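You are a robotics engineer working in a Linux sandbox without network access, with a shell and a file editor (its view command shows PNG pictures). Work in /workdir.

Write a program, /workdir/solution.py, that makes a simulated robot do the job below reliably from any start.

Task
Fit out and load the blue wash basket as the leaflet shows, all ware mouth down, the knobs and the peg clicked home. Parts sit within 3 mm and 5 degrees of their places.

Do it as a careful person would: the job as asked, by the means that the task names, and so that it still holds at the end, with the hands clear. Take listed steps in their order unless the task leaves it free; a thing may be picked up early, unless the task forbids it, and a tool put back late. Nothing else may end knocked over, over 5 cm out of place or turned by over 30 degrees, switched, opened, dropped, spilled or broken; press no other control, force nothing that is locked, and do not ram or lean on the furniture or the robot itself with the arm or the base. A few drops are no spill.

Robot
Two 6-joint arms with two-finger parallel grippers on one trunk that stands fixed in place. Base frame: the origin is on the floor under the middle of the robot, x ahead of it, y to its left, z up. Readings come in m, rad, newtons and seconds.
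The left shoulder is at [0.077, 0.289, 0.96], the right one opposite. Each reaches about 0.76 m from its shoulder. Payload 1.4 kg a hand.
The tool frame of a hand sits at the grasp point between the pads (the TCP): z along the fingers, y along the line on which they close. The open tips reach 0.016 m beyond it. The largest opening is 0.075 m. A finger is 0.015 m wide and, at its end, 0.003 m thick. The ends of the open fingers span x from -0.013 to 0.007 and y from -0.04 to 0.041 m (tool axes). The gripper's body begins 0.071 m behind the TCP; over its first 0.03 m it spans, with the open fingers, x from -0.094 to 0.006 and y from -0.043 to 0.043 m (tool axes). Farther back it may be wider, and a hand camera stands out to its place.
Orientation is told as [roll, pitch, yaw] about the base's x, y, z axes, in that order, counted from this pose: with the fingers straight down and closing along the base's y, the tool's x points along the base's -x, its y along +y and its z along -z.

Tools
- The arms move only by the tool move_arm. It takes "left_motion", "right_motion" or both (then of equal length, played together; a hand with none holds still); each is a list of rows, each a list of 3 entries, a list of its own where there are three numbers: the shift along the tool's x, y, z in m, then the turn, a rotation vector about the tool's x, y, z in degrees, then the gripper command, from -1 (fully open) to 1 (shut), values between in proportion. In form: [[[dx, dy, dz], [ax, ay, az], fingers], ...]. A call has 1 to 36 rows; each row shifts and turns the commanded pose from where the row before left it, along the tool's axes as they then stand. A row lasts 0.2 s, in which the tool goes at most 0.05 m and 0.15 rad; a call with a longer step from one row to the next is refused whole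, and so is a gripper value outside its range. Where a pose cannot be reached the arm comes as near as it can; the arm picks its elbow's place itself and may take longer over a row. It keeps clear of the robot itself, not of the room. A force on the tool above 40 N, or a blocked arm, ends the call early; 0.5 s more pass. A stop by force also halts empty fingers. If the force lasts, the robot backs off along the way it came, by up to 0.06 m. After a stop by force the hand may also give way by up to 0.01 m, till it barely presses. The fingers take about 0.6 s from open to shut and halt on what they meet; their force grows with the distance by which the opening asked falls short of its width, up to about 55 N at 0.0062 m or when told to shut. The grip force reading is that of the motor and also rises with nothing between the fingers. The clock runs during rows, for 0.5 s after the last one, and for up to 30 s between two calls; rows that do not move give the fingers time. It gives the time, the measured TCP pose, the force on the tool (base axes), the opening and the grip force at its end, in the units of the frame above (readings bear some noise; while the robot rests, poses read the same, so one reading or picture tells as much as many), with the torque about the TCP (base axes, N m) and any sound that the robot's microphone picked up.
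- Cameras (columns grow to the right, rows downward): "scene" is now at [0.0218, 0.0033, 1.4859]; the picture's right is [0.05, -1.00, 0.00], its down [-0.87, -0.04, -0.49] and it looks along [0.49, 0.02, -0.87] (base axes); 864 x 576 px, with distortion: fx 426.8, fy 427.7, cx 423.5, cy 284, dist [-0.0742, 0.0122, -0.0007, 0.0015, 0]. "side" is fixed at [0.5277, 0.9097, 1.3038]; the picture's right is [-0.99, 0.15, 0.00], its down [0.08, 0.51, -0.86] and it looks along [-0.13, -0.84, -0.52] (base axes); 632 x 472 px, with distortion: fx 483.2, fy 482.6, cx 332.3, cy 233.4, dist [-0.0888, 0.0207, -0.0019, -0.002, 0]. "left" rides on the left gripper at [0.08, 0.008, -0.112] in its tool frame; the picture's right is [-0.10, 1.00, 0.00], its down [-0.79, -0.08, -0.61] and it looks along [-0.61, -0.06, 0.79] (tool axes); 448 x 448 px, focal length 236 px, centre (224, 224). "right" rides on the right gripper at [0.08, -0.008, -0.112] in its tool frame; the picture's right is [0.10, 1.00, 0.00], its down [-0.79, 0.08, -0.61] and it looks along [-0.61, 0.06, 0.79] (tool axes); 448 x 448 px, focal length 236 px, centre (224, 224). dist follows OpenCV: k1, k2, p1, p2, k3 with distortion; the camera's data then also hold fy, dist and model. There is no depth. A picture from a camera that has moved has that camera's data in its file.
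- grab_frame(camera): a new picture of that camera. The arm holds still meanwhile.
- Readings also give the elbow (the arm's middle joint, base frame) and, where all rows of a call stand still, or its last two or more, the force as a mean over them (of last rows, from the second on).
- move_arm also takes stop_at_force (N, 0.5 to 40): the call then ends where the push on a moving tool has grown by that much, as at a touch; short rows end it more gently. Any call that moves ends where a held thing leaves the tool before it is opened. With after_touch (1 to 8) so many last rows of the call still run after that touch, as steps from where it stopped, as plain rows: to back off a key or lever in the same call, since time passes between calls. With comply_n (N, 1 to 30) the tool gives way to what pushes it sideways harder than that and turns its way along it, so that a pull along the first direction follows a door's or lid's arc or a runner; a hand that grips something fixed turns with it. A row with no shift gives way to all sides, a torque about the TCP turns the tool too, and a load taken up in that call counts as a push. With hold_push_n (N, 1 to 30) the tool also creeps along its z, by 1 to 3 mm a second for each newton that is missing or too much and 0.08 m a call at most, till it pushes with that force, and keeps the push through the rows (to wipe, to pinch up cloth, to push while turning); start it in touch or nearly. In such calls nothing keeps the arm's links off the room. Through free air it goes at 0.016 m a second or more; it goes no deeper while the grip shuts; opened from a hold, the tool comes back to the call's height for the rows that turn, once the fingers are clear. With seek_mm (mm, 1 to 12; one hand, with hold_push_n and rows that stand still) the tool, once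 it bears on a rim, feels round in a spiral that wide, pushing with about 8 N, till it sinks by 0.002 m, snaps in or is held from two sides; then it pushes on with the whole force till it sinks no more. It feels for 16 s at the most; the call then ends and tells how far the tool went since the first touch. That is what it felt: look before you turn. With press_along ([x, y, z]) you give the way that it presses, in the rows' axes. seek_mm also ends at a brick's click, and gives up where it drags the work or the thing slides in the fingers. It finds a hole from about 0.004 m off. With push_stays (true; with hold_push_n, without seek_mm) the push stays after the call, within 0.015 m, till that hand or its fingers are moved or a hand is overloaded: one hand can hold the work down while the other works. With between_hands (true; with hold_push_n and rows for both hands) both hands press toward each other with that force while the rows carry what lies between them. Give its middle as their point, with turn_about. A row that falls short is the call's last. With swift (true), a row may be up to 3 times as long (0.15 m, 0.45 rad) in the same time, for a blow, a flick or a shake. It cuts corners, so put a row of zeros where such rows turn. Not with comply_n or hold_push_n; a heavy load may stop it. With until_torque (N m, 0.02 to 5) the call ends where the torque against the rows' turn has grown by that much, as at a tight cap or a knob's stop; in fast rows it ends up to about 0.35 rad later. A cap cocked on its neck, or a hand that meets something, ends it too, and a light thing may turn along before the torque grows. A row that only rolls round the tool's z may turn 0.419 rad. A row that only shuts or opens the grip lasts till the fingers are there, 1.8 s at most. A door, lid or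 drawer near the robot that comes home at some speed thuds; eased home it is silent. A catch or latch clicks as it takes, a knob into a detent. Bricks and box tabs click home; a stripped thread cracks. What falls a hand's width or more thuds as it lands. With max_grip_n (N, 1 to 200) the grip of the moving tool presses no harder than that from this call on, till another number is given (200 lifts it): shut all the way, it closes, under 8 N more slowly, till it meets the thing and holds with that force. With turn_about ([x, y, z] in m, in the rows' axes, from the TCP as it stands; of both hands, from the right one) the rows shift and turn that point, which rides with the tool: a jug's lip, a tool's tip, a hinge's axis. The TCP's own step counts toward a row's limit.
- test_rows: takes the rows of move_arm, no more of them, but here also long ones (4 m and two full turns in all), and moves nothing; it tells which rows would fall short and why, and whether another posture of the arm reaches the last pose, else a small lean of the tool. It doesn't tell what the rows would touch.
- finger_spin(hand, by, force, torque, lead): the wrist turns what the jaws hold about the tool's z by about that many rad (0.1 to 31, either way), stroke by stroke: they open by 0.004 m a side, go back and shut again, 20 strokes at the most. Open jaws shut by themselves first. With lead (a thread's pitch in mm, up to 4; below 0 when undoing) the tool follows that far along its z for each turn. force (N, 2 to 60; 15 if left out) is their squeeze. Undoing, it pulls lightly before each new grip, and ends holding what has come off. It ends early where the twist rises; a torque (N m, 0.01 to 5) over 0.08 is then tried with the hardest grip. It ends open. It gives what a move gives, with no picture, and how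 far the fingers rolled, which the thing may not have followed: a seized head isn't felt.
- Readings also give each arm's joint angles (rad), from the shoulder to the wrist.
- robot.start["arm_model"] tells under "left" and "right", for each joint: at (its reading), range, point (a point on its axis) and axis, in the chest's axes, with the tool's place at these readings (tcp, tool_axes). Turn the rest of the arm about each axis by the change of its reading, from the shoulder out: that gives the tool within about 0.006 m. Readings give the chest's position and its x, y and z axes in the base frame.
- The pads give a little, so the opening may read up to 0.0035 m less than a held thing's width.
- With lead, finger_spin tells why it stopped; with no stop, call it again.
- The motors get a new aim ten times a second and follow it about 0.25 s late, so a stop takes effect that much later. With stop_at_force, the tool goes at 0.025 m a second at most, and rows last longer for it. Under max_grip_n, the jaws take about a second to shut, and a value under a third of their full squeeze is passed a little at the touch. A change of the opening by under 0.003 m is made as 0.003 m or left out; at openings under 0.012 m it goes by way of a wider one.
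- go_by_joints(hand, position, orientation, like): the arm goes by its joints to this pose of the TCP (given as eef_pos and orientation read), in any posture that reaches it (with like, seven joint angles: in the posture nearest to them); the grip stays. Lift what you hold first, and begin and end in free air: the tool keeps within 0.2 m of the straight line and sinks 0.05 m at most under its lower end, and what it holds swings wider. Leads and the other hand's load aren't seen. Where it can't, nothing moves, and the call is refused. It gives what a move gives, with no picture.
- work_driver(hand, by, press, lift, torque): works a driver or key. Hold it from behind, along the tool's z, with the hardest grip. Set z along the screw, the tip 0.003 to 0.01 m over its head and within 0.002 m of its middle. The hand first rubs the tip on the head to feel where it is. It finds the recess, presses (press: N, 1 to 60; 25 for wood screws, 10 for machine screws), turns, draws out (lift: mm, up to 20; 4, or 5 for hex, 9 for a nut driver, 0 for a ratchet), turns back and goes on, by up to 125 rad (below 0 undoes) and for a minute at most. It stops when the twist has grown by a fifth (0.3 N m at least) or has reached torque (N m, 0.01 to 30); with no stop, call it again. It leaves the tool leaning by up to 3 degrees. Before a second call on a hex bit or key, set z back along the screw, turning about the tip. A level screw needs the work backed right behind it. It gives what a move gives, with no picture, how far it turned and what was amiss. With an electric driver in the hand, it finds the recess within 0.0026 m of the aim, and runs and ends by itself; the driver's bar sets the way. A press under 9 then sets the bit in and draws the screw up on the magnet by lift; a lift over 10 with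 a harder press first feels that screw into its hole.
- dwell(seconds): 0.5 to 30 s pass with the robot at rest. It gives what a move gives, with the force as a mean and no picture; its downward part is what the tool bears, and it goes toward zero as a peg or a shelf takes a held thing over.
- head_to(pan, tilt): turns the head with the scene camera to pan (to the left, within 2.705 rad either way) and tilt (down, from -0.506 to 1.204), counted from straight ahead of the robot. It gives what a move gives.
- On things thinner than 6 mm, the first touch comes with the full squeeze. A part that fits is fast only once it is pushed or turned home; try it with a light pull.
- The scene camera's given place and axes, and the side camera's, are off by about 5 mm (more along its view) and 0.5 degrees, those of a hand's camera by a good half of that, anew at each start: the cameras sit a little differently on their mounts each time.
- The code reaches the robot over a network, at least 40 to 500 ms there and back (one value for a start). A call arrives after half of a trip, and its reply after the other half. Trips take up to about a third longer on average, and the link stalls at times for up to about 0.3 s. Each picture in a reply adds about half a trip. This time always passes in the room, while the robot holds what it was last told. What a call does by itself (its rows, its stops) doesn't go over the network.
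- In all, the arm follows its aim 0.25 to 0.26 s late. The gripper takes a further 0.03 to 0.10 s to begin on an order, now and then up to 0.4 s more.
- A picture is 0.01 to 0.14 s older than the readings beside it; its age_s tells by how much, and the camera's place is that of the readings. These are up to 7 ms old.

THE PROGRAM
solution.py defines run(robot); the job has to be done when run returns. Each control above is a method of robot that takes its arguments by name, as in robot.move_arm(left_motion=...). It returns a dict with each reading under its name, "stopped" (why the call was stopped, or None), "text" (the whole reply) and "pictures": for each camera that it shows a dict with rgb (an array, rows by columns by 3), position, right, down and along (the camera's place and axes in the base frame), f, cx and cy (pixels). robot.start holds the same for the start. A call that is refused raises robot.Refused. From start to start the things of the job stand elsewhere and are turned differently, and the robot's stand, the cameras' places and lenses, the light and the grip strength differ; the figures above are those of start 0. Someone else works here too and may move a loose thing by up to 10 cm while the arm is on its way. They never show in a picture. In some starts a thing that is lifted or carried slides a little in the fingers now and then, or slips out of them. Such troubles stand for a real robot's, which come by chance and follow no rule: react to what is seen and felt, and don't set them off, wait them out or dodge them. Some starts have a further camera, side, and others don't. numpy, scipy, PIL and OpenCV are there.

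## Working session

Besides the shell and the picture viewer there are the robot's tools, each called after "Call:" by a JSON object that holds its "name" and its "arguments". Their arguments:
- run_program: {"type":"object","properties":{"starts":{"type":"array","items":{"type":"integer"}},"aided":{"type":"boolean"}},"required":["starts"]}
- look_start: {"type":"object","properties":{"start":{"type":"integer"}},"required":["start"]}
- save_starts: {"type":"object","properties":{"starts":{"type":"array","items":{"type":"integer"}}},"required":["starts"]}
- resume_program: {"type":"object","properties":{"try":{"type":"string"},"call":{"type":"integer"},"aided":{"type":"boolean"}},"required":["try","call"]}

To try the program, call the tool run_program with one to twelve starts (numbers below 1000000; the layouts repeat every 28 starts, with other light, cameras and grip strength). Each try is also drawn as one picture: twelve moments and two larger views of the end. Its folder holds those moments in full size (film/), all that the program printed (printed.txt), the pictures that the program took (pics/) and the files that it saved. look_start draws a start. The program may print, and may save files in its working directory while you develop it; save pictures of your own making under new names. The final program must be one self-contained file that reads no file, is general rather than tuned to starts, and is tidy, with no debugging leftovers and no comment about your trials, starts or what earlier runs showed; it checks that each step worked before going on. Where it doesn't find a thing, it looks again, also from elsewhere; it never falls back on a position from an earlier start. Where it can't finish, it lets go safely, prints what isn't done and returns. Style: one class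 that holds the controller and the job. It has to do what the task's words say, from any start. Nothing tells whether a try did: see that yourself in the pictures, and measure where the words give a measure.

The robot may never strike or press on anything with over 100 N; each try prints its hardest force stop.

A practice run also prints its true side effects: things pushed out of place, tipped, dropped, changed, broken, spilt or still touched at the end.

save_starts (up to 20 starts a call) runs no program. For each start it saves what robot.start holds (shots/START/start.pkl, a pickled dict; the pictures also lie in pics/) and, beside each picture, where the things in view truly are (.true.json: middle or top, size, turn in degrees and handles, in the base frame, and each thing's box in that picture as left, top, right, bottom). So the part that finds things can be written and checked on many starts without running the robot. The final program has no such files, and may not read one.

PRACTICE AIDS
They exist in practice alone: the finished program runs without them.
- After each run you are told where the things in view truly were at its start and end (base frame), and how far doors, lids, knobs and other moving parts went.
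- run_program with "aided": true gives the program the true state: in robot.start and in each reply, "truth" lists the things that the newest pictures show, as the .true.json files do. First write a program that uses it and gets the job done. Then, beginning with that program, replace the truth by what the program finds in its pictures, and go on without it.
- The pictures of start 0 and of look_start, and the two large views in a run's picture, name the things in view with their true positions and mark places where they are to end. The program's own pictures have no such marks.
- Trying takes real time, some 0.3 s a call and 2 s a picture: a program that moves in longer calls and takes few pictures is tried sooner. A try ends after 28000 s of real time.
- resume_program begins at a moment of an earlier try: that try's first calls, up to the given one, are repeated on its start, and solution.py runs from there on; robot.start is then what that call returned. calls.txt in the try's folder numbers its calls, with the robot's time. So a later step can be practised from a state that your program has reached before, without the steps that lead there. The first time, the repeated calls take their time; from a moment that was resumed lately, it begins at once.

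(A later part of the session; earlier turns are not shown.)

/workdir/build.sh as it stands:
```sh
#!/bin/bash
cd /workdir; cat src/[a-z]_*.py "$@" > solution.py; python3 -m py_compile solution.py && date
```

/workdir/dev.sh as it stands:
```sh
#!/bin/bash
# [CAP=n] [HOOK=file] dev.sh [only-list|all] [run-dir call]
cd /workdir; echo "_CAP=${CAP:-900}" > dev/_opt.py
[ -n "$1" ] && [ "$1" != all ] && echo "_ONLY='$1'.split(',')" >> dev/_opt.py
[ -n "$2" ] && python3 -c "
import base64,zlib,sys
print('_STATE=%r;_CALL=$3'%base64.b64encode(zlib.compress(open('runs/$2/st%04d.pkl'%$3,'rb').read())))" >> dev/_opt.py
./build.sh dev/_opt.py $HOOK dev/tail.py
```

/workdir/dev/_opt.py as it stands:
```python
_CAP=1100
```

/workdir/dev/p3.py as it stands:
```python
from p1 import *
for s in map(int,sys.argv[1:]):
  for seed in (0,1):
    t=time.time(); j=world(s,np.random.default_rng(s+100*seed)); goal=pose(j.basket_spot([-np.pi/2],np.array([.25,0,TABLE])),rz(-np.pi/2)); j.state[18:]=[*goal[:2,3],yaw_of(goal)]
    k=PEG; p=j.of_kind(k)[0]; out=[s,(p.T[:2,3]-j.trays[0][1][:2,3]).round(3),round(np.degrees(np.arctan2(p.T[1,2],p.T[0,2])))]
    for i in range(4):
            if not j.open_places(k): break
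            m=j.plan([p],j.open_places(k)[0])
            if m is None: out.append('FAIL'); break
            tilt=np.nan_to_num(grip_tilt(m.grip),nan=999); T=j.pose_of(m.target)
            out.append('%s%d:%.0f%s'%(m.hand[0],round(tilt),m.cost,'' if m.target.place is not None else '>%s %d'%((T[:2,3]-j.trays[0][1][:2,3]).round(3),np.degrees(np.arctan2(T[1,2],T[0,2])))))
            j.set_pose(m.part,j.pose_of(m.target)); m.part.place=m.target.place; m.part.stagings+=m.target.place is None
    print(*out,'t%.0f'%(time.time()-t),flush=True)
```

```bash
cd /workdir && cat src/i_*.py
```

```text
    # ------------------------------------------------------------ bringing the basket within reach

    def basket_room(self, poses):
        """For each pose of the basket, its gap from the trays and, less room for fingers, from the loose parts."""
        points = np.vstack([apply(B, BASKET_FOOT) for B in poses])
        room = np.minimum(distance(points, self.trays), distance(points + 0.008 * UP, self.loose_things()) - 0.012)
        return room.reshape(len(poses), -1).min(1)

    def basket_spot(self, turns, wish):
        """The place nearest to the wished one where the basket has room in each of those turns."""
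        tray = self.trays[0][1][:3, 3]
        spots = [np.array([x, y, TABLE]) for x in np.arange(max(tray[0] - 0.127, 0.4), tray[0] - 0.01, 0.01)
                 for y in np.arange(tray[1] + 0.24, tray[1] + 0.37, 0.005)]
        room = np.min([self.basket_room([pose(spot, rz(turn)) for spot in spots]) for turn in turns], axis=0)
        return spots[np.argmin(np.linalg.norm((spots - wish)[:, :2], axis=1) - 12 * np.minimum(room, 0.009))]

    def basket_route(self, goal):
        """Poses that lead the basket to the goal, by way of a place with room to turn if it needs one."""
        B = self.basket()
        route = level_path(B, goal)
        if self.basket_room(route).min() < min(0.004, self.basket_room([B, goal]).min() - 0.001):
            spot = self.basket_spot([yaw_of(T) for T in route[::2]], (B + goal)[:3, 3] / 2)
            stops = [B, pose(spot, B[:3, :3]), pose(spot, goal[:3, :3]), goal]
            route = [T for a, b in zip(stops, stops[1:]) for T in level_path(a, b)]
        return route

    def drag_basket(self, hand, route):
        """Takes the basket by the wall that leads farthest along the route, and slides it that far."""
        B, choices = self.basket(), []
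        others = self.bounds + self.fixtures + self.things(*[part for part in self.parts if part.frame == "basket"])
        for G, opening in BASKET_GRASPS:
            if self.raised(hand, B @ G, HOVER, 0) is None or self.posture_cost(hand, B @ G) > 3:
                continue
            costs = np.array([self.posture_cost(hand, T @ G) for T in route])
            costs[gaps(self.spheres(hand, [T @ G for T in route], opening), others) < 0.01] = np.inf
            n = np.argmax(np.r_[costs, np.inf] > 3)
            if n and gaps(self.spheres(hand, [B @ G], opening), self.obstacles())[0] > 0.003:
                choices.append((n - 0.3 * costs[:n].mean() + 1.5 * G[2, 0] - 20 * G[2, 3], n, G, opening))
        if not choices:
            return False
        _, n, G, opening = max(choices, key=lambda choice: choice[0])
        self.set_fingers(hand, opening)
        if not self.travel(hand, shifted(B @ G, HOVER * UP)) or not self.sight_basket(self.look(hand)):
            return self.find_basket_again(hand)
        if np.linalg.norm((self.basket() - B)[:3, 3]) > 0.01:
            return True
        self.glide(hand, shifted(self.basket() @ G, 0.025 * UP))
        if self.glide(hand, self.basket() @ G):
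            self.set_fingers(hand, 0, max_grip_n=45)
            self.drive(hand, [self.joints(hand, shifted(T @ G, 0.001 * UP)) for T in route[:n]], free=False)
            self.move_basket_estimate(self.tool(hand) @ inv(G))
            self.relax(hand)
            self.set_fingers(hand, opening)
        self.back_off(hand)
        return (self.sight_basket(self.look_at(hand, self.basket()[:3, 3] + 0.02 * UP, 0.25))
                or self.find_basket_again(hand))

    def arrange_basket(self):
        """Slides the basket to where both hands reach all of it, its socket toward the robot."""
        goal = pose(self.basket_spot([-np.pi / 2], np.array([0.25, 0, TABLE])), rz(-np.pi / 2))
        for _ in range(7):
            if self.basket_near(goal, 0.012, 6) or not any(
                    self.drag_basket(hand, self.basket_route(goal)) for hand in SIDE if self.arms[hand].looks):
                break
        self.arranged = self.basket()

    def basket_near(self, T, shift, degrees):
        off = to_vector(inv(T) @ self.basket())
        return np.linalg.norm(off[:2]) < shift and abs(off[5]) < rad(degrees)

    # ------------------------------------------------------------ picking and placing

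    def relax(self, hand):
        """Takes the push off whatever the hand bears on."""
        arm = self.arms[hand]
        self.send(hand, [forward(hand, arm.q + arm.lag.mean(0))] * 2)

    def back_off(self, hand, height=HOVER):
        top = self.raised(hand, self.tool(hand), height)
        if top is None or not self.glide(hand, top, free=False):
            self.send(hand, [shifted(self.read_pose(hand), height * share * UP) for share in (0.3, 0.6, 1, 1)])

    def approach(self, move):
        """Brings the open hand over the part and measures it from there. Tells whether it lies as planned."""
        hand, part, planned = move.hand, move.part, self.pose_of(move.part)
        for attempt in range(3):
            before = self.pose_of(part)
            top = self.raised(hand, before @ move.grip, HOVER)
            if top is None or not (self.glide if attempt else self.travel)(hand, top):
                return False
            view = self.look(hand)
            if part.frame == "basket" and not self.sight_basket(view):
                self.find_basket_again(hand)
                return False
            if not self.sight_part(view, part, doubt([0.002, 0.002, 0.0012], [0.003, 0.003, 0.01], before)):
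                part.examined = False
                return False
            if np.linalg.norm((self.pose_of(part) - before)[:3, 3]) < 0.005:
                break
        error = (self.pose_of(part) - planned)[:3, 3] * [1, 1, 0]
        if np.linalg.norm(error) < 0.015 and len(part.tried) == 1:
            for other in self.neighbours(part, 0.25):
                other.T = shifted(other.T, 0.7 * error)
        return np.linalg.norm(error) < 0.02

    def grip(self, move):
        """Closes the hand on the part. Tells whether it holds it."""
        hand, part, opening = move.hand, move.part, move.width + move.part.kind.leeway + 0.002
        self.set_fingers(hand, opening)
        if not self.approach(move):
            return False
        move.origin, move.clicks = self.pose_of(part), self.clicks
        goal = move.origin @ move.grip
        reached = self.settle(hand, shifted(goal, 0.022 * UP), PAD[None], 0.0012) and self.glide(hand, goal, 0.008)
        if reached and abs((self.tool(hand) - goal)[2, 3]) > 0.003:
            reached = self.glide(hand, goal, 0.008, free=False) and (self.tool(hand) - goal)[2, 3] < 0.007
        if reached:
            self.set_fingers(hand, 0, max_grip_n=part.kind.squeeze)
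        if not (reached and max(0.0014, move.width - 0.008) < self.opening(hand) < move.width + 0.005):
            self.set_fingers(hand, opening)
            self.back_off(hand)
            part.examined = False
            return False
        self.set_pose(part, move.origin, hand)
        part.T[1, 3], part.width = inv(move.grip)[1, 3], self.opening(hand)
        part.covariance = part.covariance + doubt([0.001, 0.0007, 0.001], 0.03 if part.kind.round else 0.004, part.T)
        return True

    def check_hold(self, hand, view=None):
        """Measures how the part sits in the fingers, given a view. If it is gone, it is forgotten and the hand opens."""
        part = self.held(hand)
        if self.opening(hand) > max(0.0014, part.width - 0.006):
            if view:
                self.sight_part(view, part, doubt(0.0003, 0.008 if part.kind.round else 0.002, part.T))
            return True
        self.parts.remove(part)
        self.set_fingers(hand, 0.03)
        return False

    def observe(self, move):
        """Measures the part in the hand and the basket, by the hand's own camera and from aside by the other's."""
        hand, part = move.hand, move.part
        view = self.look(hand)
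        if not self.check_hold(hand, view):
            return False
        if move.target.frame == "table":
            return True
        sighted = part.kind is not GRID and self.sight_basket(view)
        second = self.watch(OTHER[hand], part)
        return second and self.sight_part(second, part, doubt([0.0008, 0.0002, 0.001], [0.002, 0.012, 0.002], part.T),
                                          LOOK_NOISE if sighted else doubt(0.003, 0.01)) or sighted

    def goal(self, move, height, aside=(0, 0)):
        """The tool's pose that holds the part so high above its target."""
        return shifted(self.pose_of(move.target) @ move.spin @ inv(move.part.T), [*aside, height])

    def offsets(self, move):
        """How far the feet of the held part are from where they are to rest."""
        feet = move.part.kind.feet
        return apply(self.pose_of(move.part), feet) - apply(self.pose_of(move.target) @ move.spin, feet)

    def line_up(self, move, height, within, aside=(0, 0)):
        return self.settle(move.hand, self.goal(move, height, aside), apply(move.part.T, move.part.kind.feet), within)

    def way_to_hold(self, move, T, staging):
        return self.holds(move.hand, move.part, T, (inv(move.part.T), move.width), 0.3,
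                          staging and self.may_lean(move.part, T))

    def let_down(self, move, start, end, aside=(0, 0)):
        """Lowers the held part along its target's plumb line, with care from the height start to the height end."""
        return (self.glide(move.hand, self.goal(move, start, aside), 0.004, free=False)
                and self.creep(move.hand, self.goal(move, end, aside), apply(move.part.T, move.part.kind.feet).mean(0)))

    def carry(self, move, height):
        """Brings the held part over its target, and again if it or the basket is then seen to have shifted."""
        hand, part, target = move.hand, move.part, move.target
        for _ in range(3):
            cost, move.spin = self.way_to_hold(move, self.pose_of(target), target.place is None)
            if cost > BLOCKED + 18 or not self.travel(hand, self.goal(move, height)):
                return False
            before = self.goal(move, height)
            if self.observe(move):
                change = to_vector(inv(before) @ self.goal(move, height))
                if np.linalg.norm(change[:3]) < 0.012 and np.linalg.norm(change[3:]) < rad(5):
                    return True
            elif not (self.held(hand) and self.find_basket_again(hand)):
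                return False
        return False

    def swing_peg(self, move):
        """Turns the peg in a light grip, by its pin against the holder, till it points along the fingers."""
        hand, part, deeper = move.hand, move.part, 0
        for _ in range(6):
            tilt = grip_tilt(inv(part.T))
            if PUSH_TILTS[0] < tilt < PUSH_TILTS[1]:
                return True
            path = self.stroke(hand, part.T)[1]
            if path is None:
                return False
            path, way = [shifted(T, -deeper * UP) for T in path], unit((path[1] - path[0])[:3, 3])
            if not (self.travel(hand, shifted(path[0], 0.03 * UP)) and self.settle(hand, path[0], PAD[None], 0.002)):
                return False
            self.set_fingers(hand, 0, max_grip_n=1)
            self.push(hand, path[1:], part.T[:3, 3], np.outer(np.minimum(0.5 * np.arange(len(path)), 1.3), way))
            for force in (2.0, 2.7, 3.4):
                _say('   S', (path[-1] - self.tool(hand))[:3, 3] * 1e3, way, self.reply[hand + '_wrist_force'], self.reply[hand + '_finger_force'])
                if (path[-1] - self.tool(hand))[:3, 3] @ way < 0.0015:
                    break
                self.push(hand, path[-1:], part.T[:3, 3], [force * way])
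            self.glide(hand, shifted(path[-1], 0.03 * UP - 0.01 * way), 0.007, free=False)
            self.set_fingers(hand, 0, max_grip_n=PEG.squeeze)
            view = self.look(hand)
            self.refit_held(view, part, np.arange(tilt + 4, max(-10, tilt - 80), -8))
            if not self.check_hold(hand, view):
                return False
            if tilt - grip_tilt(inv(part.T)) < 5:
                self.locate_holder()
                deeper = 0.002
        return False

    def lower_ware(self, move):
        """Lets a cup down into its cell and sets it on the middle of it."""
        hand, entry = move.hand, move.part.kind.entry
        if not (self.line_up(move, entry + 0.004, 0.0025) and self.glide(hand, self.goal(move, 0.014), 0.008, free=False)
                and self.check_hold(hand) and self.offsets(move)[0, 2] < 0.022):
            return False
        self.sight_basket(self.look(hand))
        for _ in range(3):
            self.let_down(move, 0.008, 0)
            off = self.offsets(move)[0]
            if np.linalg.norm(off[:2]) < 0.0013 and off[2] < 0.005:
                break
            self.glide(hand, self.goal(move, 0.015), free=False)
        else:
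            self.let_down(move, 0.008, 0)
        return True

    def thread(self, move):
        """Feels the part into its guides, into its socket or onto its studs, and takes it home."""
        hand, kind = move.hand, move.part.kind
        for attempt, aside in enumerate(POKES):
            if not (self.line_up(move, kind.entry + 0.012, 0.002, aside) and (attempt % 3 or self.observe(move))
                    and self.let_down(move, kind.entry + 0.007, kind.entry - 0.005, aside)):
                return False
            if self.offsets(move)[:, 2].max() > kind.entry - 0.004:
                self.press(hand, self.tool(hand), apply(move.part.T, kind.feet).mean(0), [1, 2, 3, 3])
            if not self.observe(move):
                return False
            off = self.offsets(move)
            if off[:, 2].max() < kind.entry - 0.0028 and np.abs(off[:, :2]).max() < 0.0035 and self.take_home(move):
                return True
            self.glide(hand, self.goal(move, kind.entry + 0.013, aside), free=False)
        return False

    def take_home(self, move):
        """Lets a threaded part down to its seat. A peg or knob is pushed till it clicks."""
        hand, part, force = move.hand, move.part, 0
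        if part.kind not in PUSH_FITS:
            self.glide(hand, self.goal(move, -0.006), 0.006, free=False)
            self.relax(hand)
            return self.offsets(move)[:, 2].max() < 0.007
        seat = shifted(self.tool(hand), -self.offsets(move)[0, 2] * UP)
        for most in (22, 29, 36):
            if self.clicks > move.clicks or self.reply[hand + "_wrist_force"][2] > 32 or self.reply["stopped"]:
                break
            self.press(hand, seat, part.T[:3, 3], np.linspace(force, most, 7)[1:])
            force = most
        self.press(hand, self.tool(hand), part.T[:3, 3], [force / 2, 3])
        self.relax(hand)
        part.clicked = self.clicks > move.clicks
        return part.clicked

    def put(self, move):
        """Lifts the held part, carries it to its target and seats it there."""
        hand, kind = move.hand, move.part.kind
        self.back_off(hand)
        if not (self.check_hold(hand, self.look(hand))
                and (kind is not PEG or move.target.place is None or self.swing_peg(move))
                and self.carry(move, 0.016 + (kind.entry if move.target.frame == "basket" else 0.008))):
            return False
        if kind in WARE and move.target.frame == "basket":
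            return self.lower_ware(move)
        if move.target.place is not None:
            return self.thread(move)
        return self.let_down(move, 0.007, -0.002)

    def set_aside(self, move):
        """Sets the held part down at a free place, or where it was taken from, when it cannot go to its target."""
        hand, part = move.hand, move.part
        places = [(self.way_to_hold(move, T, True)[0], T) for T in self.stages(part) + [move.origin]]
        for _, T in sorted(places, key=lambda place: place[0])[:3]:
            move.target = self.stage_at(T)
            if self.put(move) or not self.held(hand):
                break
        else:
            points, solids = apply(self.pose_of(part), part.kind.surface), self.obstacles(part)
            drop = next(d for d in count(0, 0.002) if distance(points - d * UP, solids).min() < 0.002)
            self.glide(hand, shifted(self.tool(hand), -drop * UP), free=False)
        if self.held(hand):
            self.let_go(move)

    def let_go(self, move):
        self.set_pose(move.part, self.pose_of(move.part))
        self.set_fingers(move.hand, move.width + move.part.kind.leeway)
        self.back_off(move.hand)
        move.part.examined = False

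    def check_place(self, part, place, hand):
        """Measures where a part has come to rest in the basket, and tells whether that is its place."""
        kind, sightings = part.kind, 0
        wanted = min((place @ spin for spin in kind.spins), key=lambda T: np.linalg.norm(T - part.T))
        if kind in WARE:
            part.T, part.covariance = pose([*part.T[:2, 3], place[2, 3]]), doubt([0.002, 0.002, 0.0003], 0.008)
        else:
            part.T = shifted(wanted, (part.T - place)[2, 3] * UP * (kind.round and not part.clicked))
            part.covariance = doubt([0.0002 if kind in DIVIDERS else 0.001, 0.0006, 0.003], [0.008, 0.03, 0.005])
        for yaw in () if part.clicked else (-35, 35, 0):
            view = self.look_at(hand, self.pose_of(part)[:3, 3], 0.2 if kind.round else 0.28, yaw,
                                0 if kind in WARE else 20, part)
            if self.sight_basket(view):
                sightings += self.sight_part(view, part, NO_DOUBT)
            else:
                self.find_basket_again(hand)
            if sightings == 2 or sightings and kind in WARE and np.linalg.norm((part.T - place)[:2, 3]) < 0.001:
                break
        off = apply(part.T, kind.feet) - apply(wanted, kind.feet)
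        allowed = min(0.0017 + 0.0003 * len(part.tried), 0.0028) if kind in WARE else 0.003
        part.examined = part.clicked or sightings > 0
        seated = np.linalg.norm(off[:, :2], axis=1).max() < allowed and off[:, 2].max() < 0.005 and kind not in PUSH_FITS
        part.place = place if part.clicked or sightings and seated else None
        return part.place is not None

    # ------------------------------------------------------------ the job

    def open_places(self, kind):
        """The empty places for that kind, the farthest from the right hand first."""
        places = [T for T in kind.places if not any(part.place is T for part in self.parts)]
        return sorted(places, key=lambda T: -np.linalg.norm((self.basket() @ T)[:2, 3] - [0.06, -0.3]))

    def next_move(self, kind):
        """The move that goes toward filling an open place, first of all with a part that is nearly there."""
        loose, places = [part for part in self.of_kind(kind) if part.place is None], self.open_places(kind)
        for part, place in product(loose, places):
            if np.linalg.norm((self.pose_of(part) - self.basket() @ place)[:2, 3]) < 0.025:
                return self.plan([part], place)
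        return self.plan(loose, places[0]) if loose else None

    def fit_one(self, kind):
        """One move toward filling the next open place of that kind. Tells whether it is worth going on."""
        if len(self.of_kind(kind)) < len(kind.places):
            self.search(kind)
        for part in self.of_kind(kind):
            if not part.examined and not self.examine(part):
                return True
        if not self.basket_near(self.arranged, 0.03, 12):
            self.arrange_basket()
        move = self.next_move(kind)
        if move is None:
            return False
        move.part.tried.append(move.way)
        if not self.grip(move):
            return True
        move.part.stagings += move.target.place is None
        off = self.offsets(move)[0]
        threaded = kind in PUSH_FITS and np.linalg.norm(off[:2]) < 0.004 and off[2] < kind.entry - 0.002
        if threaded and move.target.place is not None and self.take_home(move) or self.put(move):
            self.let_go(move)
            if move.target.place is not None:
                self.check_place(move.part, move.target.place, move.hand)
        elif self.held(move.hand):
            self.set_aside(move)
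        return True

    def do_step(self, kind):
        for _ in range(3 * len(kind.places) + 5):
            if not self.open_places(kind) or not self.fit_one(kind):
                break
        return not self.open_places(kind)

    def inspect(self):
        """Checks all the ware once more before the grid covers it, and puts right what has shifted."""
        for part in [part for part in self.parts if part.kind in WARE and part.place is not None]:
            self.check_place(part, part.place, "right")
        return all(self.do_step(kind) for kind in WARE)

    def prepare(self):
        if not (self.survey() and self.calibrate("left")):
            return False
        self.align_with_head("left")
        self.arrange_basket()
        if not self.calibrate("right"):
            return False
        self.locate_holder()
        return True

    def run(self):
        if self.prepare():
            for kind in STEPS:
                if kind is GRID and not self.inspect() or not self.do_step(kind):
                    break
        for hand in SIDE:
            self.park(hand)
        for kind in STEPS:
            if self.open_places(kind):
                print(f"Not done: {len(self.open_places(kind))} x {kind.name}")


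def run(robot):
    BasketLoader(robot).run()
```

```bash
cd /workdir && cat dev/tail.py && cat dev/show.sh dev/v.sh && export OMP_NUM_THREADS=1 && timeout 500 python3 dev/p3.py 0 9 21
```

```text
# ================= development only
import pickle, time, io, base64, zlib, traceback
np.set_printoptions(precision=1, suppress=True, linewidth=200)
_TRUTH = {}; _G = globals(); _N = [0]; _LOG = []; _CLOCK = [0]; _SAVE = _G.get('_SAVE', True)
_IDS = {id(k): ('k', i) for i, k in enumerate(STEPS)}
_IDS.update({id(T): ('p', i, n) for i, k in enumerate(STEPS) for n, T in enumerate(k.places)})
class _P(pickle.Pickler):
    def persistent_id(self, o): return _IDS.get(id(o))
class _U(pickle.Unpickler):
    def persistent_load(self, p): return STEPS[p[1]] if p[0] == 'k' else STEPS[p[1]].places[p[2]]
def _dump(j):
    b = io.BytesIO(); d = {k: v for k, v in vars(j).items() if k not in ('robot', 'numbers', 'prepare', 'do_step')}
    d['reply'] = {k: v for k, v in d['reply'].items() if k not in ('pictures', 'truth', 'arm_model')}; _P(b).dump(d); return b.getvalue()
_OUT = open('dbg.txt', 'w') if _SAVE else None
def _say(*a): print('%d|%.0f' % (_N[0], _CLOCK[0]), *a, flush=True, file=_OUT)
class _Robot:
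    def __init__(s, r): s.r = r; s.start = r.start; s.Refused = r.Refused; _LOG.append(('start', {}, {k: v for k, v in r.start.items() if k != 'pictures'}))
    def __getattr__(s, name):
        def call(**kw):
            _N[0] += 1; r = getattr(s.r, name)(**kw); _CLOCK[0] = r.get('clock', _CLOCK[0]); q = dict(r)
            q['pictures'] = {c: {k: (cv2.imencode('.png', v)[1] if k == 'rgb' else v) for k, v in p.items()} for c, p in (r.get('pictures') or {}).items()} if _SAVE else {}
            _LOG.append((name, kw, q))
            if _N[0] > _G.get('_CAP', 900) + _G.get('_CALL', 0): raise RuntimeError('cap')
            if q['pictures'] and r.get('truth'): _TRUTH.update({t['name']: t for t in r['truth']}, all=r['truth'])
            if r.get('stopped'): _say('  STOP', r['stopped'][:110])
            for line in r.get('text', '').split('\n'):
                if any(w in line.lower() for w in ('heard', 'out of reach')): _say('  SOUND', line[-110:])
            return r
        return call
def _overlay(view, fit, tag):
    if not _SAVE or not hasattr(fit, 'pixels'): return
    im = cv2.resize(view.rgb.clip(0, 255).astype(np.uint8), None, fx=2, fy=2, interpolation=cv2.INTER_CUBIC)
    for p, f in zip(fit.pixels, fit.found): cv2.circle(im, tuple(int(x) for x in np.round((p * 2 + .5) * 16)), 10, (255, 255, 0) if f > .4 else (255, 0, 255), -1, cv2.LINE_AA, 4)
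    if im.shape[0] == 896: im = im[:640][::-1, ::-1]
    cv2.imwrite('o%04d_%s.jpg' % (_N[0], tag), np.ascontiguousarray(im[..., ::-1]), [1, 85])
_last = {}
def _keep(name):
    f = _G[name]
    def g(*a, **k): _last[name] = r = f(*a, **k); return r
    _G[name] = g
_keep('fit_basket'); _keep('track_part')
def _mm(A, B): v = to_vector(inv(A) @ B); return '%s%s' % (A[:3, :3] @ v[:3] * 1e3, np.degrees(A[:3, :3] @ v[3:]))
def _where(T): return '%s ax%s' % (np.round(T[:3, 3] * 1e3).astype(int), np.round(T[:3, 2] * 100).astype(int))
def _wrap(name, before=None, after=None):
    f = getattr(BasketLoader, name)
    def g(self, *a, **k):
        m = before(self, *a, **k) if before else None; r = f(self, *a, **k)
        if after: after(self, r, m, *a, **k)
        return r
    setattr(BasketLoader, name, g)
_wrap('sight_basket', lambda j, v, *a, **k: inv(j.tool(v.hand)) @ j.basket(), lambda j, r, m, v, *a, **k: (
    _say('   B', v.hand[0], r, '%.2f %.2f n%d' % (_last['fit_basket'].score, _last['fit_basket'].rim, _last['fit_basket'].count), _mm(j.basket() @ inv(m), j.tool(v.hand))),
    (not r or _last['fit_basket'].score < .45) and _overlay(v, _last['fit_basket'], 'B' + v.hand[0])))
_wrap('sight_part', lambda j, v, p, *a, **k: j.pose_of(p), lambda j, r, m, v, p, *a, **k: (
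    _say('   P', v.hand[0], p.kind.name[:5], p.frame, r, '%.2f n%d s%.1f' % (_last['track_part'].score, _last['track_part'].count, getattr(_last['track_part'], 'swell', 9)), _mm(m, j.pose_of(p))), _overlay(v, _last['track_part'], 'P' + v.hand[0])))
_wrap('survey', None, lambda j, r, m: (_say('survey', r, _where(j.basket()), round(np.degrees(j.state[20])), len(j.parts)), [_say('  ', p.kind.name, _where(j.pose_of(p))) for p in j.parts if p.kind in (PEG, KNOB, GRID)]))
_wrap('calibrate', None, lambda j, r, m, h: _say('calibrate', h, r, np.degrees(j.errors(h)[0]), j.errors(h)[1] * 1e3, (j.arms[h].mount - CAMERA_IN_TOOL[h])[:3, 3] * 1e3))
_wrap('drag_basket', None, lambda j, r, m, h, route: _say('drag', r, len(route), _where(j.basket()), round(np.degrees(j.state[20])), 'goal', _where(route[-1])))
_wrap('examine', None, lambda j, r, m, p: _say(' examine', p.kind.name, r, _where(j.pose_of(p)), getattr(p, 'note', '')))
_wrap('search', None, lambda j, r, m, k: _say(' search', k.name, r, [_where(j.pose_of(p)) for p in j.of_kind(k) if p.place is None]))
_wrap('plan', lambda j, *a, **k: time.process_time(), lambda j, r, m, *a, **k: _say('PLAN', None if r is None else '%s %s %s tilt %.0f w%.0f cost %.0f -> %s %s t%.0f' % (
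    r.part.kind.name, _where(j.pose_of(r.part)), r.hand, grip_tilt(r.grip), r.width * 1e3, r.cost, 'stage' if r.target.place is None else 'place', _where(j.pose_of(r.target)), time.process_time() - m)))
_wrap('grip', None, lambda j, r, m, mv: _say(' pick', r, 'open %.1f' % (1e3 * j.opening(mv.hand)), 'F %.0f' % j.reply[mv.hand + '_finger_force']))
_wrap('watch', None, lambda j, r, m, h, p: (_say('   W', h[0], r is not None, '%.2f %.2f n%d' % (_last['fit_basket'].score, _last['fit_basket'].rim, _last['fit_basket'].count))))
_wrap('press', None, lambda j, r, m, h, T, p, f: _say('   Push %.0f' % f[-1], r, _mm(T, j.tool(h)), 'z%.1f' % (1e3 * (j.tool(h)[2, 3] - TABLE)), np.array(j.reply[h + '_wrist_force'])))
_wrap('creep', lambda j, *a: _N[0], lambda j, r, m, h, T, p: _say('   C', r, _N[0] - m, (apply(j.tool(h), p) - apply(T, p)) * 1e3, 'yaw %.1f' % np.degrees(yaw_of(j.tool(h) @ inv(T))), np.array(j.reply[h + '_wrist_force'])))
_wrap('observe', None, lambda j, r, m, mv, *a, **k: _say('   O', bool(r), (j.offsets(mv) * 1e3).round(1).tolist()))
_wrap('set_aside', None, lambda j, r, m, mv: _say(' set_aside', j.held(mv.hand) is None))
_wrap('put', None, lambda j, r, m, mv: _say(' put', r))
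_wrap('glide', None, lambda j, r, m, h, T, *a, **k: _say('    g', r, _mm(T, j.tool(h)), 'z%.1f' % (1e3 * (j.tool(h)[2, 3] - TABLE)), np.array(j.reply[h + '_wrist_force'])))
def _true(j, p, place):
    B = _TRUTH.get('wash basket'); c = [t for t in _TRUTH.get('all', []) if p.kind.name.split()[-1] in t['name'] and p.kind.name.split()[0] in t['name']]
    if not B or not c: return ''
    yaw = j.state[20] + wrap(rad(B['yaw']) - j.state[20], np.pi / 2); F = pose([*B['centre'][:2], TABLE], rz(yaw)) @ pose([0, .01, 0])
    return 'TRUE %s' % (min((apply(inv(F), t['centre']) - place[:3, 3] for t in c), key=np.linalg.norm) * 1e3)
_wrap('check_place', None, lambda j, r, m, p, t, *a: _say('CHECK', p.kind.name, r, 'click' if p.clicked else (p.T - t)[:3, 3] * 1e3, _true(j, p, t)))
_wrap('sync', None, lambda j, r, m, h: _say('    g sync', h, j.arms[h].synced, _mm(j.arms[h].command, j.read_pose(h))))
_wrap('find_basket_again', None, lambda j, r, m, h: _say(' refind', r, _where(j.basket()), round(np.degrees(j.state[20]))))
def _check(j, r, m, *a, **k):
    if _SAVE: open('st%04d.pkl' % _N[0], 'wb').write(_dump(j))
_wrap('fit_one', None, _check); _wrap('prepare', None, _check)
def run(robot):
    t = time.process_time(); robot = _Robot(robot)
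    try:
        if '_STATE' in _G:
            j = BasketLoader.__new__(BasketLoader); vars(j).update(_U(io.BytesIO(zlib.decompress(base64.b64decode(_STATE)))).load())
            j.robot, j.numbers, j.prepare, _N[0] = robot, count(1000), lambda: True, _CALL
        else: j = BasketLoader(robot)
        step = j.do_step
        def do_step(k):
            if '_ONLY' in _G and k.name[:2] not in _ONLY: return True
            r = step(k); _say('STEP', k.name, r)
            return r or k in PUSH_FITS
        j.do_step = do_step
        if '_HOOK' in _G: _HOOK(j)
        _G['_J'] = j; j.run()
    except Exception as e: str(e) != 'cap' and print(traceback.format_exc()[-500:]); _say(traceback.format_exc()[-600:] if str(e) != 'cap' else 'CAP')
    finally:
        if _SAVE: pickle.dump(_LOG, open('log.pkl', 'wb'))
    print('cpu %.0f calls %d' % (time.process_time() - t, _N[0]))
#!/bin/bash
# show.sh run [from to [v]]
f=/workdir/runs/$1/dbg.txt
if [ -n "$4" ]; then awk -F'|' -v a=$2 -v b=$3 '$1>=a && $1<=b' $f | grep -v "${5:-zzzz}" | sed 's/  */ /g; s/\[ /[/g; s/ \]/]/g' | cut -c1-120
else awk -F'|' -v a=${2:-0} -v b=${3:-99999} '$1>=a && $1<=b' $f | grep -v '   g \|   C \|   S \|   R \|   B \|   P \|   W \|   O \|calibr\|survey\|^[0-9|]*    [kgp]\|pick True\|put True' | sed 's/ax\[  0   0 100\]//g; s/  */ /g; s/\[ /[/g; s/ \]/]/g; s/|[0-9]*//; s/ divider//; s/ t[0-9]*$//' | cut -c1-110; fi
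#!/bin/bash
# v.sh run from to [exclude]
/workdir/dev/show.sh $1 $2 $3 v "${4:-   g }" | sed 's/^\([0-9]*\)|[0-9]*/\1/; s/True/T/; s/ ax\[0 0 100\]//g; s/ divider//' | cut -c1-${W:-95}
0 [-0.221 -0.107] -67 r75:5 t2
0 [-0.146 -0.009] 104 r75:6 t2
9 [-0.142 -0.061] -143 r-60:15>[-0.127  0.26 ] 149 r75:7 t5
9 [-0.173  0.033] -90 r90:7 t2
21 [-0.151 -0.007] -105 r75:6 t2
21 [-0.147 -0.011] -146 r-75:14>[-0.147  0.23 ] 120 r75:7 t6
```

```bash
cd /workdir && CAP=420 ./dev.sh pe,gr,kn && cp solution.py runs/024_solution.py
```

```text
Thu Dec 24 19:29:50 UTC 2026
```

Call:
{"name": "run_program", "arguments": {"starts": [112,121,124,119], "aided": true}}

```text
start 112: the program ran to its end; ended at 498 s after 249 calls; force stops 0; side effects: none; picture: runs/024_start112/film.png
truly, at the start (base frame, m): wash basket middle [0.5, 0.051, 0.789], turned -29.0 degrees; lower divider middle [0.356, 0.38, 0.767], turned -94.0 degrees; upper divider middle [0.423, 0.375, 0.767], turned -94.0 degrees; lower divider middle [0.389, 0.378, 0.767], turned -94.0 degrees; upper divider middle [0.457, 0.373, 0.767], turned -94.0 degrees; sauce pot middle [0.518, -0.26, 0.779], turned -90.0 degrees; sauce pot middle [0.435, -0.177, 0.779], turned -90.0 degrees; sauce pot middle [0.601, -0.343, 0.779], turned -90.0 degrees; tasting cup middle [0.435, -0.343, 0.781], turned -90.0 degrees; tasting cup middle [0.601, -0.177, 0.781], turned -90.0 degrees; tasting cup middle [0.435, -0.26, 0.781], turned -90.0 degrees; milk pot middle [0.518, -0.343, 0.779], turned -90.0 degrees; milk pot middle [0.518, -0.177, 0.779], turned -90.0 degrees; milk pot middle [0.601, -0.26, 0.779], turned -90.0 degrees; hold-down grid middle [0.57, 0.365, 0.761], turned -94.0 degrees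; lock knob middle [0.333, -0.136, 0.758], turned 167.0 degrees
truly, at the end (base frame, m): wash basket middle [0.396, 0.01, 0.789], turned -88.0 degrees; lower divider middle [0.356, 0.38, 0.767], turned -94.0 degrees; upper divider middle [0.423, 0.375, 0.767], turned -94.0 degrees; lower divider middle [0.389, 0.378, 0.767], turned -94.0 degrees; upper divider middle [0.457, 0.373, 0.767], turned -94.0 degrees; sauce pot middle [0.518, -0.26, 0.779], turned -90.0 degrees; sauce pot middle [0.435, -0.177, 0.779], turned -90.0 degrees; sauce pot middle [0.601, -0.343, 0.779], turned -90.0 degrees; tasting cup middle [0.435, -0.343, 0.781], turned -90.0 degrees; tasting cup middle [0.601, -0.177, 0.781], turned -90.0 degrees; tasting cup middle [0.435, -0.26, 0.781], turned -90.0 degrees; milk pot middle [0.518, -0.343, 0.779], turned -90.0 degrees; milk pot middle [0.518, -0.177, 0.779], turned -90.0 degrees; milk pot middle [0.601, -0.26, 0.779], turned -90.0 degrees; hold-down grid middle [0.407, 0.01, 0.833], turned -88.0 degrees; lock knob middle [0.333, -0.136, 0.758], turned 167.0 degrees
Not done: 2 x lower divider
Not done: 2 x upper divider
Not done: 3 x sauce pot
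Not done: 3 x tasting cup
Not done: 3 x milk pot
Not done: 1 x knob
cpu 59 calls 249

start 121: the program ran to its end; ended at 643 s after 319 calls; force stops 0; side effects: none; picture: runs/024_start121/film.png
truly, at the start (base frame, m): wash basket middle [0.463, 0.037, 0.789], turned -177.0 degrees; lower divider middle [0.413, 0.355, 0.767], turned -91.0 degrees; upper divider middle [0.481, 0.354, 0.767], turned -91.0 degrees; lower divider middle [0.447, 0.355, 0.767], turned -91.0 degrees; upper divider middle [0.515, 0.354, 0.767], turned -91.0 degrees; sauce pot middle [0.568, -0.26, 0.779], turned -90.0 degrees; sauce pot middle [0.485, -0.177, 0.779], turned -90.0 degrees; sauce pot middle [0.651, -0.343, 0.779], turned -90.0 degrees; tasting cup middle [0.485, -0.343, 0.781], turned -90.0 degrees; tasting cup middle [0.651, -0.177, 0.781], turned -90.0 degrees; tasting cup middle [0.485, -0.26, 0.781], turned -90.0 degrees; milk pot middle [0.568, -0.343, 0.779], turned -90.0 degrees; milk pot middle [0.568, -0.177, 0.779], turned -90.0 degrees; milk pot middle [0.651, -0.26, 0.779], turned -90.0 degrees; hold-down grid middle [0.696, 0.368, 0.761], turned 178.0 degrees; lock knob middle [0.41, -0.177, 0.758], turned -90.0 degrees
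truly, at the end (base frame, m): wash basket middle [0.433, 0.004, 0.789], turned -90.0 degrees; lower divider middle [0.413, 0.355, 0.767], turned -91.0 degrees; upper divider middle [0.481, 0.354, 0.767], turned -91.0 degrees; lower divider middle [0.447, 0.355, 0.767], turned -91.0 degrees; upper divider middle [0.515, 0.354, 0.767], turned -91.0 degrees; sauce pot middle [0.568, -0.26, 0.779], turned -90.0 degrees; sauce pot middle [0.485, -0.177, 0.779], turned -90.0 degrees; sauce pot middle [0.651, -0.343, 0.779], turned -90.0 degrees; tasting cup middle [0.485, -0.343, 0.781], turned -90.0 degrees; tasting cup middle [0.651, -0.177, 0.781], turned -90.0 degrees; tasting cup middle [0.485, -0.26, 0.781], turned -90.0 degrees; milk pot middle [0.568, -0.343, 0.779], turned -90.0 degrees; milk pot middle [0.543, -0.193, 0.779], turned -90.0 degrees; milk pot middle [0.651, -0.26, 0.779], turned -90.0 degrees; hold-down grid middle [0.444, 0.005, 0.833], turned 90.0 degrees; lock knob middle [0.442, 0.116, 0.835], turned -100.0 degrees
Not done: 2 x lower divider
Not done: 2 x upper divider
Not done: 3 x sauce pot
Not done: 3 x tasting cup
Not done: 3 x milk pot
cpu 96 calls 319

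start 124: the program ran to its end; ended at 507 s after 251 calls; force stops 0; side effects: none; picture: runs/024_start124/film.png
truly, at the start (base frame, m): wash basket middle [0.487, 0.145, 0.789], turned 115.0 degrees; lower divider middle [0.4, 0.445, 0.767], turned -90.0 degrees; upper divider middle [0.468, 0.445, 0.767], turned -90.0 degrees; lower divider middle [0.434, 0.445, 0.767], turned -90.0 degrees; upper divider middle [0.502, 0.445, 0.767], turned -90.0 degrees; sauce pot middle [0.568, -0.16, 0.779], turned -90.0 degrees; sauce pot middle [0.485, -0.077, 0.779], turned -90.0 degrees; sauce pot middle [0.651, -0.243, 0.779], turned -90.0 degrees; tasting cup middle [0.485, -0.243, 0.781], turned -90.0 degrees; tasting cup middle [0.651, -0.077, 0.781], turned -90.0 degrees; tasting cup middle [0.485, -0.16, 0.781], turned -90.0 degrees; milk pot middle [0.568, -0.243, 0.779], turned -90.0 degrees; milk pot middle [0.568, -0.077, 0.779], turned -90.0 degrees; milk pot middle [0.651, -0.16, 0.779], turned -90.0 degrees; hold-down grid middle [0.664, 0.507, 0.761], turned 103.0 degrees; lock knob middle [0.361, -0.087, 0.75], turned 59.0 degrees
truly, at the end (base frame, m): wash basket middle [0.436, 0.1, 0.789], turned -91.0 degrees; lower divider middle [0.4, 0.445, 0.767], turned -90.0 degrees; upper divider middle [0.468, 0.445, 0.767], turned -90.0 degrees; lower divider middle [0.434, 0.445, 0.767], turned -90.0 degrees; upper divider middle [0.502, 0.445, 0.767], turned -90.0 degrees; sauce pot middle [0.568, -0.16, 0.779], turned -90.0 degrees; sauce pot middle [0.485, -0.077, 0.779], turned -90.0 degrees; sauce pot middle [0.651, -0.243, 0.779], turned -90.0 degrees; tasting cup middle [0.485, -0.243, 0.781], turned -90.0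 degrees; tasting cup middle [0.651, -0.077, 0.781], turned -90.0 degrees; tasting cup middle [0.485, -0.16, 0.781], turned -90.0 degrees; milk pot middle [0.568, -0.243, 0.779], turned -90.0 degrees; milk pot middle [0.568, -0.077, 0.779], turned -90.0 degrees; milk pot middle [0.651, -0.16, 0.779], turned -90.0 degrees; hold-down grid middle [0.446, 0.099, 0.833], turned 89.0 degrees; lock knob middle [0.361, -0.087, 0.75], turned 59.0 degrees
Not done: 2 x lower divider
Not done: 2 x upper divider
Not done: 3 x sauce pot
Not done: 3 x tasting cup
Not done: 3 x milk pot
Not done: 1 x knob
cpu 71 calls 251

start 119: the program ran to its end; ended at 490 s after 229 calls; force stops 0; side effects: none; picture: runs/024_start119/film.png
truly, at the start (base frame, m): wash basket middle [0.472, 0.168, 0.789], turned 16.0 degrees; lower divider middle [0.367, 0.488, 0.767], turned -90.0 degrees; upper divider middle [0.435, 0.488, 0.767], turned -90.0 degrees; lower divider middle [0.401, 0.488, 0.767], turned -90.0 degrees; upper divider middle [0.469, 0.488, 0.767], turned -90.0 degrees; sauce pot middle [0.518, -0.156, 0.779], turned -88.0 degrees; sauce pot middle [0.433, -0.075, 0.779], turned -88.0 degrees; sauce pot middle [0.603, -0.237, 0.779], turned -88.0 degrees; tasting cup middle [0.437, -0.241, 0.781], turned -88.0 degrees; tasting cup middle [0.599, -0.071, 0.781], turned -88.0 degrees; tasting cup middle [0.435, -0.158, 0.781], turned -88.0 degrees; milk pot middle [0.52, -0.239, 0.779], turned -88.0 degrees; milk pot middle [0.516, -0.073, 0.779], turned -88.0 degrees; milk pot middle [0.601, -0.154, 0.779], turned -88.0 degrees; hold-down grid middle [0.582, 0.488, 0.761], turned -90.0 degrees; lock knob middle [0.525, -0.293, 0.754], turned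 3.0 degrees
truly, at the end (base frame, m): wash basket middle [0.397, 0.099, 0.789], turned -89.0 degrees; lower divider middle [0.367, 0.488, 0.767], turned -90.0 degrees; upper divider middle [0.435, 0.488, 0.767], turned -90.0 degrees; lower divider middle [0.401, 0.488, 0.767], turned -90.0 degrees; upper divider middle [0.469, 0.488, 0.767], turned -90.0 degrees; sauce pot middle [0.518, -0.156, 0.779], turned -88.0 degrees; sauce pot middle [0.433, -0.075, 0.779], turned -88.0 degrees; sauce pot middle [0.603, -0.237, 0.779], turned -88.0 degrees; tasting cup middle [0.437, -0.241, 0.781], turned -88.0 degrees; tasting cup middle [0.599, -0.071, 0.781], turned -88.0 degrees; tasting cup middle [0.435, -0.158, 0.781], turned -88.0 degrees; milk pot middle [0.52, -0.239, 0.779], turned -88.0 degrees; milk pot middle [0.516, -0.073, 0.779], turned -88.0 degrees; milk pot middle [0.601, -0.154, 0.779], turned -88.0 degrees; hold-down grid middle [0.408, 0.1, 0.833], turned -89.0 degrees; lock knob middle [0.41, -0.012, 0.835], turned 112.0 degrees
Not done: 2 x lower divider
Not done: 2 x upper divider
Not done: 3 x sauce pot
Not done: 3 x tasting cup
Not done: 3 x milk pot
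cpu 60 calls 229
```

```bash
cd /workdir; for s in 112 121 124 119; do echo == $s; dev/show.sh 024_start$s; done
```

```text
== 112
31 drag True 16 [403 14 740] -88 goal [400 8 740] 
44 holder 114.8779 [1. 1. 0.]
48 examine peg True [327 -297 759] ax[-70 71 4] 
48 PLAN peg [327 -297 759] ax[-70 71 4] right tilt -90 w20 cost 12 -> stage [403 14 758] ax[-88 47 0]
75 examine peg True [403 12 760] ax[-89 46 5] 
75 PLAN peg [403 12 760] ax[-89 46 5] right tilt 75 w20 cost 7 -> place [291 10 794]
92 swung 35 [-1.1 0.1 11.2]
99 swung 22 [-1. -0. 10.6]
116 Push 3 True [-0.1 -0.3 -0.7][-0.1 0. -0.] z73.9 [0.2 0.3 3.5]
127 Push 3 True [0.2 -0.4 -0.8][-0.1 -0.2 -0.] z75.4 [1.2 0.8 3.]
141 Push 3 True [-0.3 -0.2 -0.][-0. 0.1 0.] z74.6 [-0.4 1.4 3.7]
144 SOUND heard: snap
144 Push 22 True [-2.7 -3.7 -2.7][-0.9 0.6 -0.] z61.7 [-1.3 -0.2 22.]
145 Push 3 True [2.2 4.1 2.7][1. -0.2 0.1] z64.4 [-0.9 -0.6 -0.1]
148 CHECK peg True click 
148 STEP peg True
148 PLAN grid [564 366 761] left tilt 18 w60 cost 1 -> place [402 15 832]
171 Push 3 True [-2.5 2.4 -4.1][0.4 0.7 0.2] z123.4 [-0.5 0. 1.6]
181 Push 3 True [-1.8 0.6 -4.9][0.1 0.5 -0.1] z122.9 [1.2 1.4 2.8]
192 Push 3 True [-1.6 0.1 -7.6][0.1 0.7 -0.1] z113.6 [0.1 -0.5 -0.1]
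202 CHECK grid True [0.5 0.4 3.3] TRUE [0.4 1. 1.5]
202 STEP grid True
207 examine knob True [328 -135 756] ax[0 -1 -100] 
211 examine knob True [335 -236 758] 
211 PLAN knob [335 -236 758] right tilt 25 w22 cost 6 -> place [402 125 832]
243 SOUND heard: snap
243 Push 22 True [-2.8 -3.2 -2.1][-0.7 0.7 -0.1] z101.2 [-1.7 -0.5 23.1]
244 Push 3 True [2.9 3.3 5.4][0.9 -0.8 -0.] z106.6 [-1.1 -1. 1.]
247 CHECK knob True click TRUE [255.2 -78.1 -74.5]
247 PLAN None
247 STEP knob False
== 121
31 drag True 25 [437 6 740] -89 goal [438 1 740] 
44 holder 95.97879 [1. 0. 0.]
48 examine peg True [413 -311 758] ax[-92 39 3] 
48 PLAN peg [413 -311 758] ax[-92 39 3] right tilt -75 w20 cost 15 -> stage [418 -24 758] ax[-51 86 0]
73 examine peg True [417 -25 761] ax[-51 86 4] 
73 PLAN peg [417 -25 761] ax[-51 86 4] right tilt 75 w20 cost 6 -> place [325 5 794]
91 swung 101 [-2.1 -0.6 13.1]
93 holder 90.0703 [1. 0. 0.]
100 swung 22 [-1.9 -0.2 12.9]
117 Push 3 True [-0.2 -0.6 -0.7][-0.1 -0. -0.] z76.4 [0.2 0.1 3.6]
120 SOUND heard: snap
120 Push 22 True [-2.7 -4.5 -4.][-1.1 0.5 0.1] z62.9 [-0.4 -1.2 22.1]
121 Push 3 True [2.6 3.6 3.8][0.8 -0.5 -0.1] z66.6 [0.9 -1.5 3.2]
124 CHECK peg True click 
124 STEP peg True
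124 PLAN grid [690 371 761] left tilt 40 w12 cost 4 -> place [436 7 832]
162 CHECK grid True [0.6 0.4 3.1] TRUE [1. 1. 1.5]
162 STEP grid True
167 examine knob True [404 -177 758] 
171 examine knob False [547 -183 758] 
174 search knob True ['[404 -177 758] ', '[349 -214 751] ax[-97 25 0]']
178 examine knob True [349 -215 751] ax[-97 21 -7] 
178 PLAN knob [404 -177 758] right tilt 25 w22 cost 7 -> place [438 118 832]
194 put False
205 set_aside True
210 examine knob True [404 -177 758] 
210 PLAN knob [404 -177 758] right tilt 25 w22 cost 10 -> place [438 118 832]
221 STOP stopped in row 10 (right hand): the held thing left the tool; the commanded pose is now the measured 
221 SOUND heard: thud
221 put False
224 put False
224 set_aside True
230 search knob True ['[349 -214 752] ax[-97 22 -6]', '[421 -150 758] ax[0 0 -100]']
235 examine knob True [421 -152 758] 
235 PLAN knob [421 -152 758] right tilt 25 w22 cost 9 -> place [438 118 832]
260 SOUND heard: snap
260 Push 22 True [-3.3 -4.1 -4.5][-1. 0.7 0.] z99.9 [-2.3 -1.1 22.4]
261 Push 3 True [2.9 4. 7.3][1.1 -0.7 0.1] z107.2 [-0.2 0.9 3.7]
264 CHECK knob True click TRUE [-0.5 -1. 8.5]
264 PLAN knob [349 -214 752] ax[-97 22 -5] right tilt -75 w22 cost 22 -> stage [400 -289 758]
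287 examine knob True [403 -296 758] 
287 PLAN knob [403 -296 758] right tilt -0 w22 cost 5 -> place [440 -105 832]
310 Push 3 True [-0.2 0.1 -5.][0. -0. -0.3] z116.3 [0.2 0.2 -0.1]
313 SOUND heard: snap
313 Push 22 True [-0.5 -0.9 1.3][-0.3 0.1 -0.] z105.0 [1. 1.3 25.]
314 Push 3 True [0.3 1. 3.2][0.4 -0.3 -0.2] z108.2 [-0.6 0.6 2.5]
317 CHECK knob True click TRUE [-223.5 -1. 2.5]
317 STEP knob True
== 124
32 drag True 44 [467 119 740] -99 goal [450 103 740] 
43 drag True 3 [451 104 740] -90 goal [450 103 740] 
56 holder 113.97011 [4. 1. 0.]
60 examine peg True [419 -194 757] ax[-8 100 -3] 
60 PLAN peg [419 -194 757] ax[-8 100 -3] right tilt 75 w20 cost 6 -> place [341 105 794]
76 swung 75 [-1.7 0.2 11.2]
78 holder 108.81816 [0. 1. 0.]
88 swung 62 [-1.7 0. 11.2]
96 swung 22 [-1.4 -0.2 9.8]
112 Push 3 True [0. -1. -1.1][-0.2 -0.1 -0.1] z74.6 [-0.7 -0.9 2.5]
125 Push 3 True [-0. -0.3 -0.7][-0. -0. -0.] z73.6 [0.8 0.1 2.8]
128 SOUND heard: snap
128 Push 22 True [-0.5 -3.3 -2.5][-0.8 -0.1 0.3] z61.8 [-1.1 -2.7 23.5]
129 Push 3 True [-0. 3.1 2.6][0.9 0.1 0.] z64.4 [-1.3 -1.4 2.1]
132 CHECK peg True click 
132 STEP peg True
132 PLAN grid [670 512 761] left tilt 40 w60 cost 5 -> place [451 106 832]
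135 pick False open 74.9 F 0
140 examine grid True [668 516 761] 
140 PLAN grid [668 516 761] left tilt 36 w60 cost 6 -> place [451 106 832]
180 CHECK grid True [0.7 0.2 2.6] TRUE [0.8 0. 1.5]
180 STEP grid True
185 examine knob True [367 -85 748] ax[-5 6 -100] 
189 examine knob True [367 -138 752] ax[-99 -13 5] 
189 PLAN knob [367 -138 752] ax[-99 -13 5] left tilt 64 w22 cost 13 -> stage [372 253 750]
219 examine knob True [372 252 750] 
219 PLAN knob [372 252 750] left tilt -0 w22 cost 4 -> place [454 216 832]
245 SOUND heard: snap
245 Push 22 True [0.9 1.3 0.4][0.4 -0.2 -0.3] z102.0 [1.4 -0.7 23.7]
246 Push 3 True [-0.1 -0.9 3.][-0.2 -0.2 0.1] z105.0 [1.5 -0.8 2.]
249 CHECK knob True click TRUE [299.8 -81.7 -82.5]
249 PLAN None
249 STEP knob False
== 119
13 refind True [394 210 740] 13
36 drag True 26 [401 104 740] -88 goal [400 100 740] 
49 holder 113.2552 [1.9 2.1 0.]
53 examine peg True [294 -214 749] ax[71 70 -1] 
53 PLAN peg [294 -214 749] ax[71 70 -1] right tilt 75 w20 cost 5 -> place [288 99 794]
72 swung 33 [-1.5 0. 12.3]
79 swung 20 [-1.7 -0. 12.2]
98 Push 3 True [-0.1 -0.6 -1.3][-0.1 -0.1 -0.] z74.2 [0.1 1.7 4.6]
101 SOUND heard: snap
101 Push 22 True [-3.1 -4.9 -4.8][-1. 0.7 -0.2] z60.5 [0.3 -0.4 23.]
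102 Push 3 True [2.3 4.6 4.6][1. -0.5 -0.] z65.1 [-1. -1.2 2.7]
105 CHECK peg True click 
105 STEP peg True
105 PLAN grid [577 489 761] left tilt 18 w60 cost 1 -> place [398 103 832]
108 pick False open 74.8 F 0
113 examine grid True [573 497 761] 
113 PLAN grid [573 497 761] left tilt 25 w60 cost 2 -> place [398 103 832]
150 CHECK grid True [-0.4 0.5 3.3] TRUE [-0.8 1. 1.5]
150 STEP grid True
155 examine knob True [369 -115 758] 
159 examine knob True [518 -292 749] ax[1 -39 92] 
159 PLAN knob [369 -115 758] left tilt -0 w22 cost 5 -> place [397 213 832]
182 Push 3 True [-1.2 0.5 -5.4][0.2 0.6 0.2] z115.4 [-0.8 -0.4 1.7]
185 SOUND heard: snap
185 Push 22 True [2.7 -0.4 -3.1][0. -0.2 -0.1] z98.7 [1.7 -0.1 22.8]
186 Push 3 True [-0.1 -0.6 3.][-0.2 0. 0.] z101.6 [-0.6 -0.8 0.3]
189 CHECK knob True click TRUE [505.7 111.1 -78.5]
189 PLAN knob [516 -295 749] ax[1 -39 92] right tilt 10 w22 cost 6 -> place [404 -9 832]
209 Push 3 True [-1.9 -2.1 -5.6][-0.7 0.7 -0.] z118.4 [0.1 0.3 0.8]
223 SOUND heard: snap
223 Push 22 True [-1.4 -1. -0.8][-0.2 0.3 0.1] z101.7 [-0.5 -0.3 23.2]
224 Push 3 True [1. 0.8 3.6][0.3 -0.4 0.1] z105.3 [-0.5 1.3 3.1]
227 CHECK knob True click TRUE [0.7 1. 9.5]
227 STEP knob True
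```

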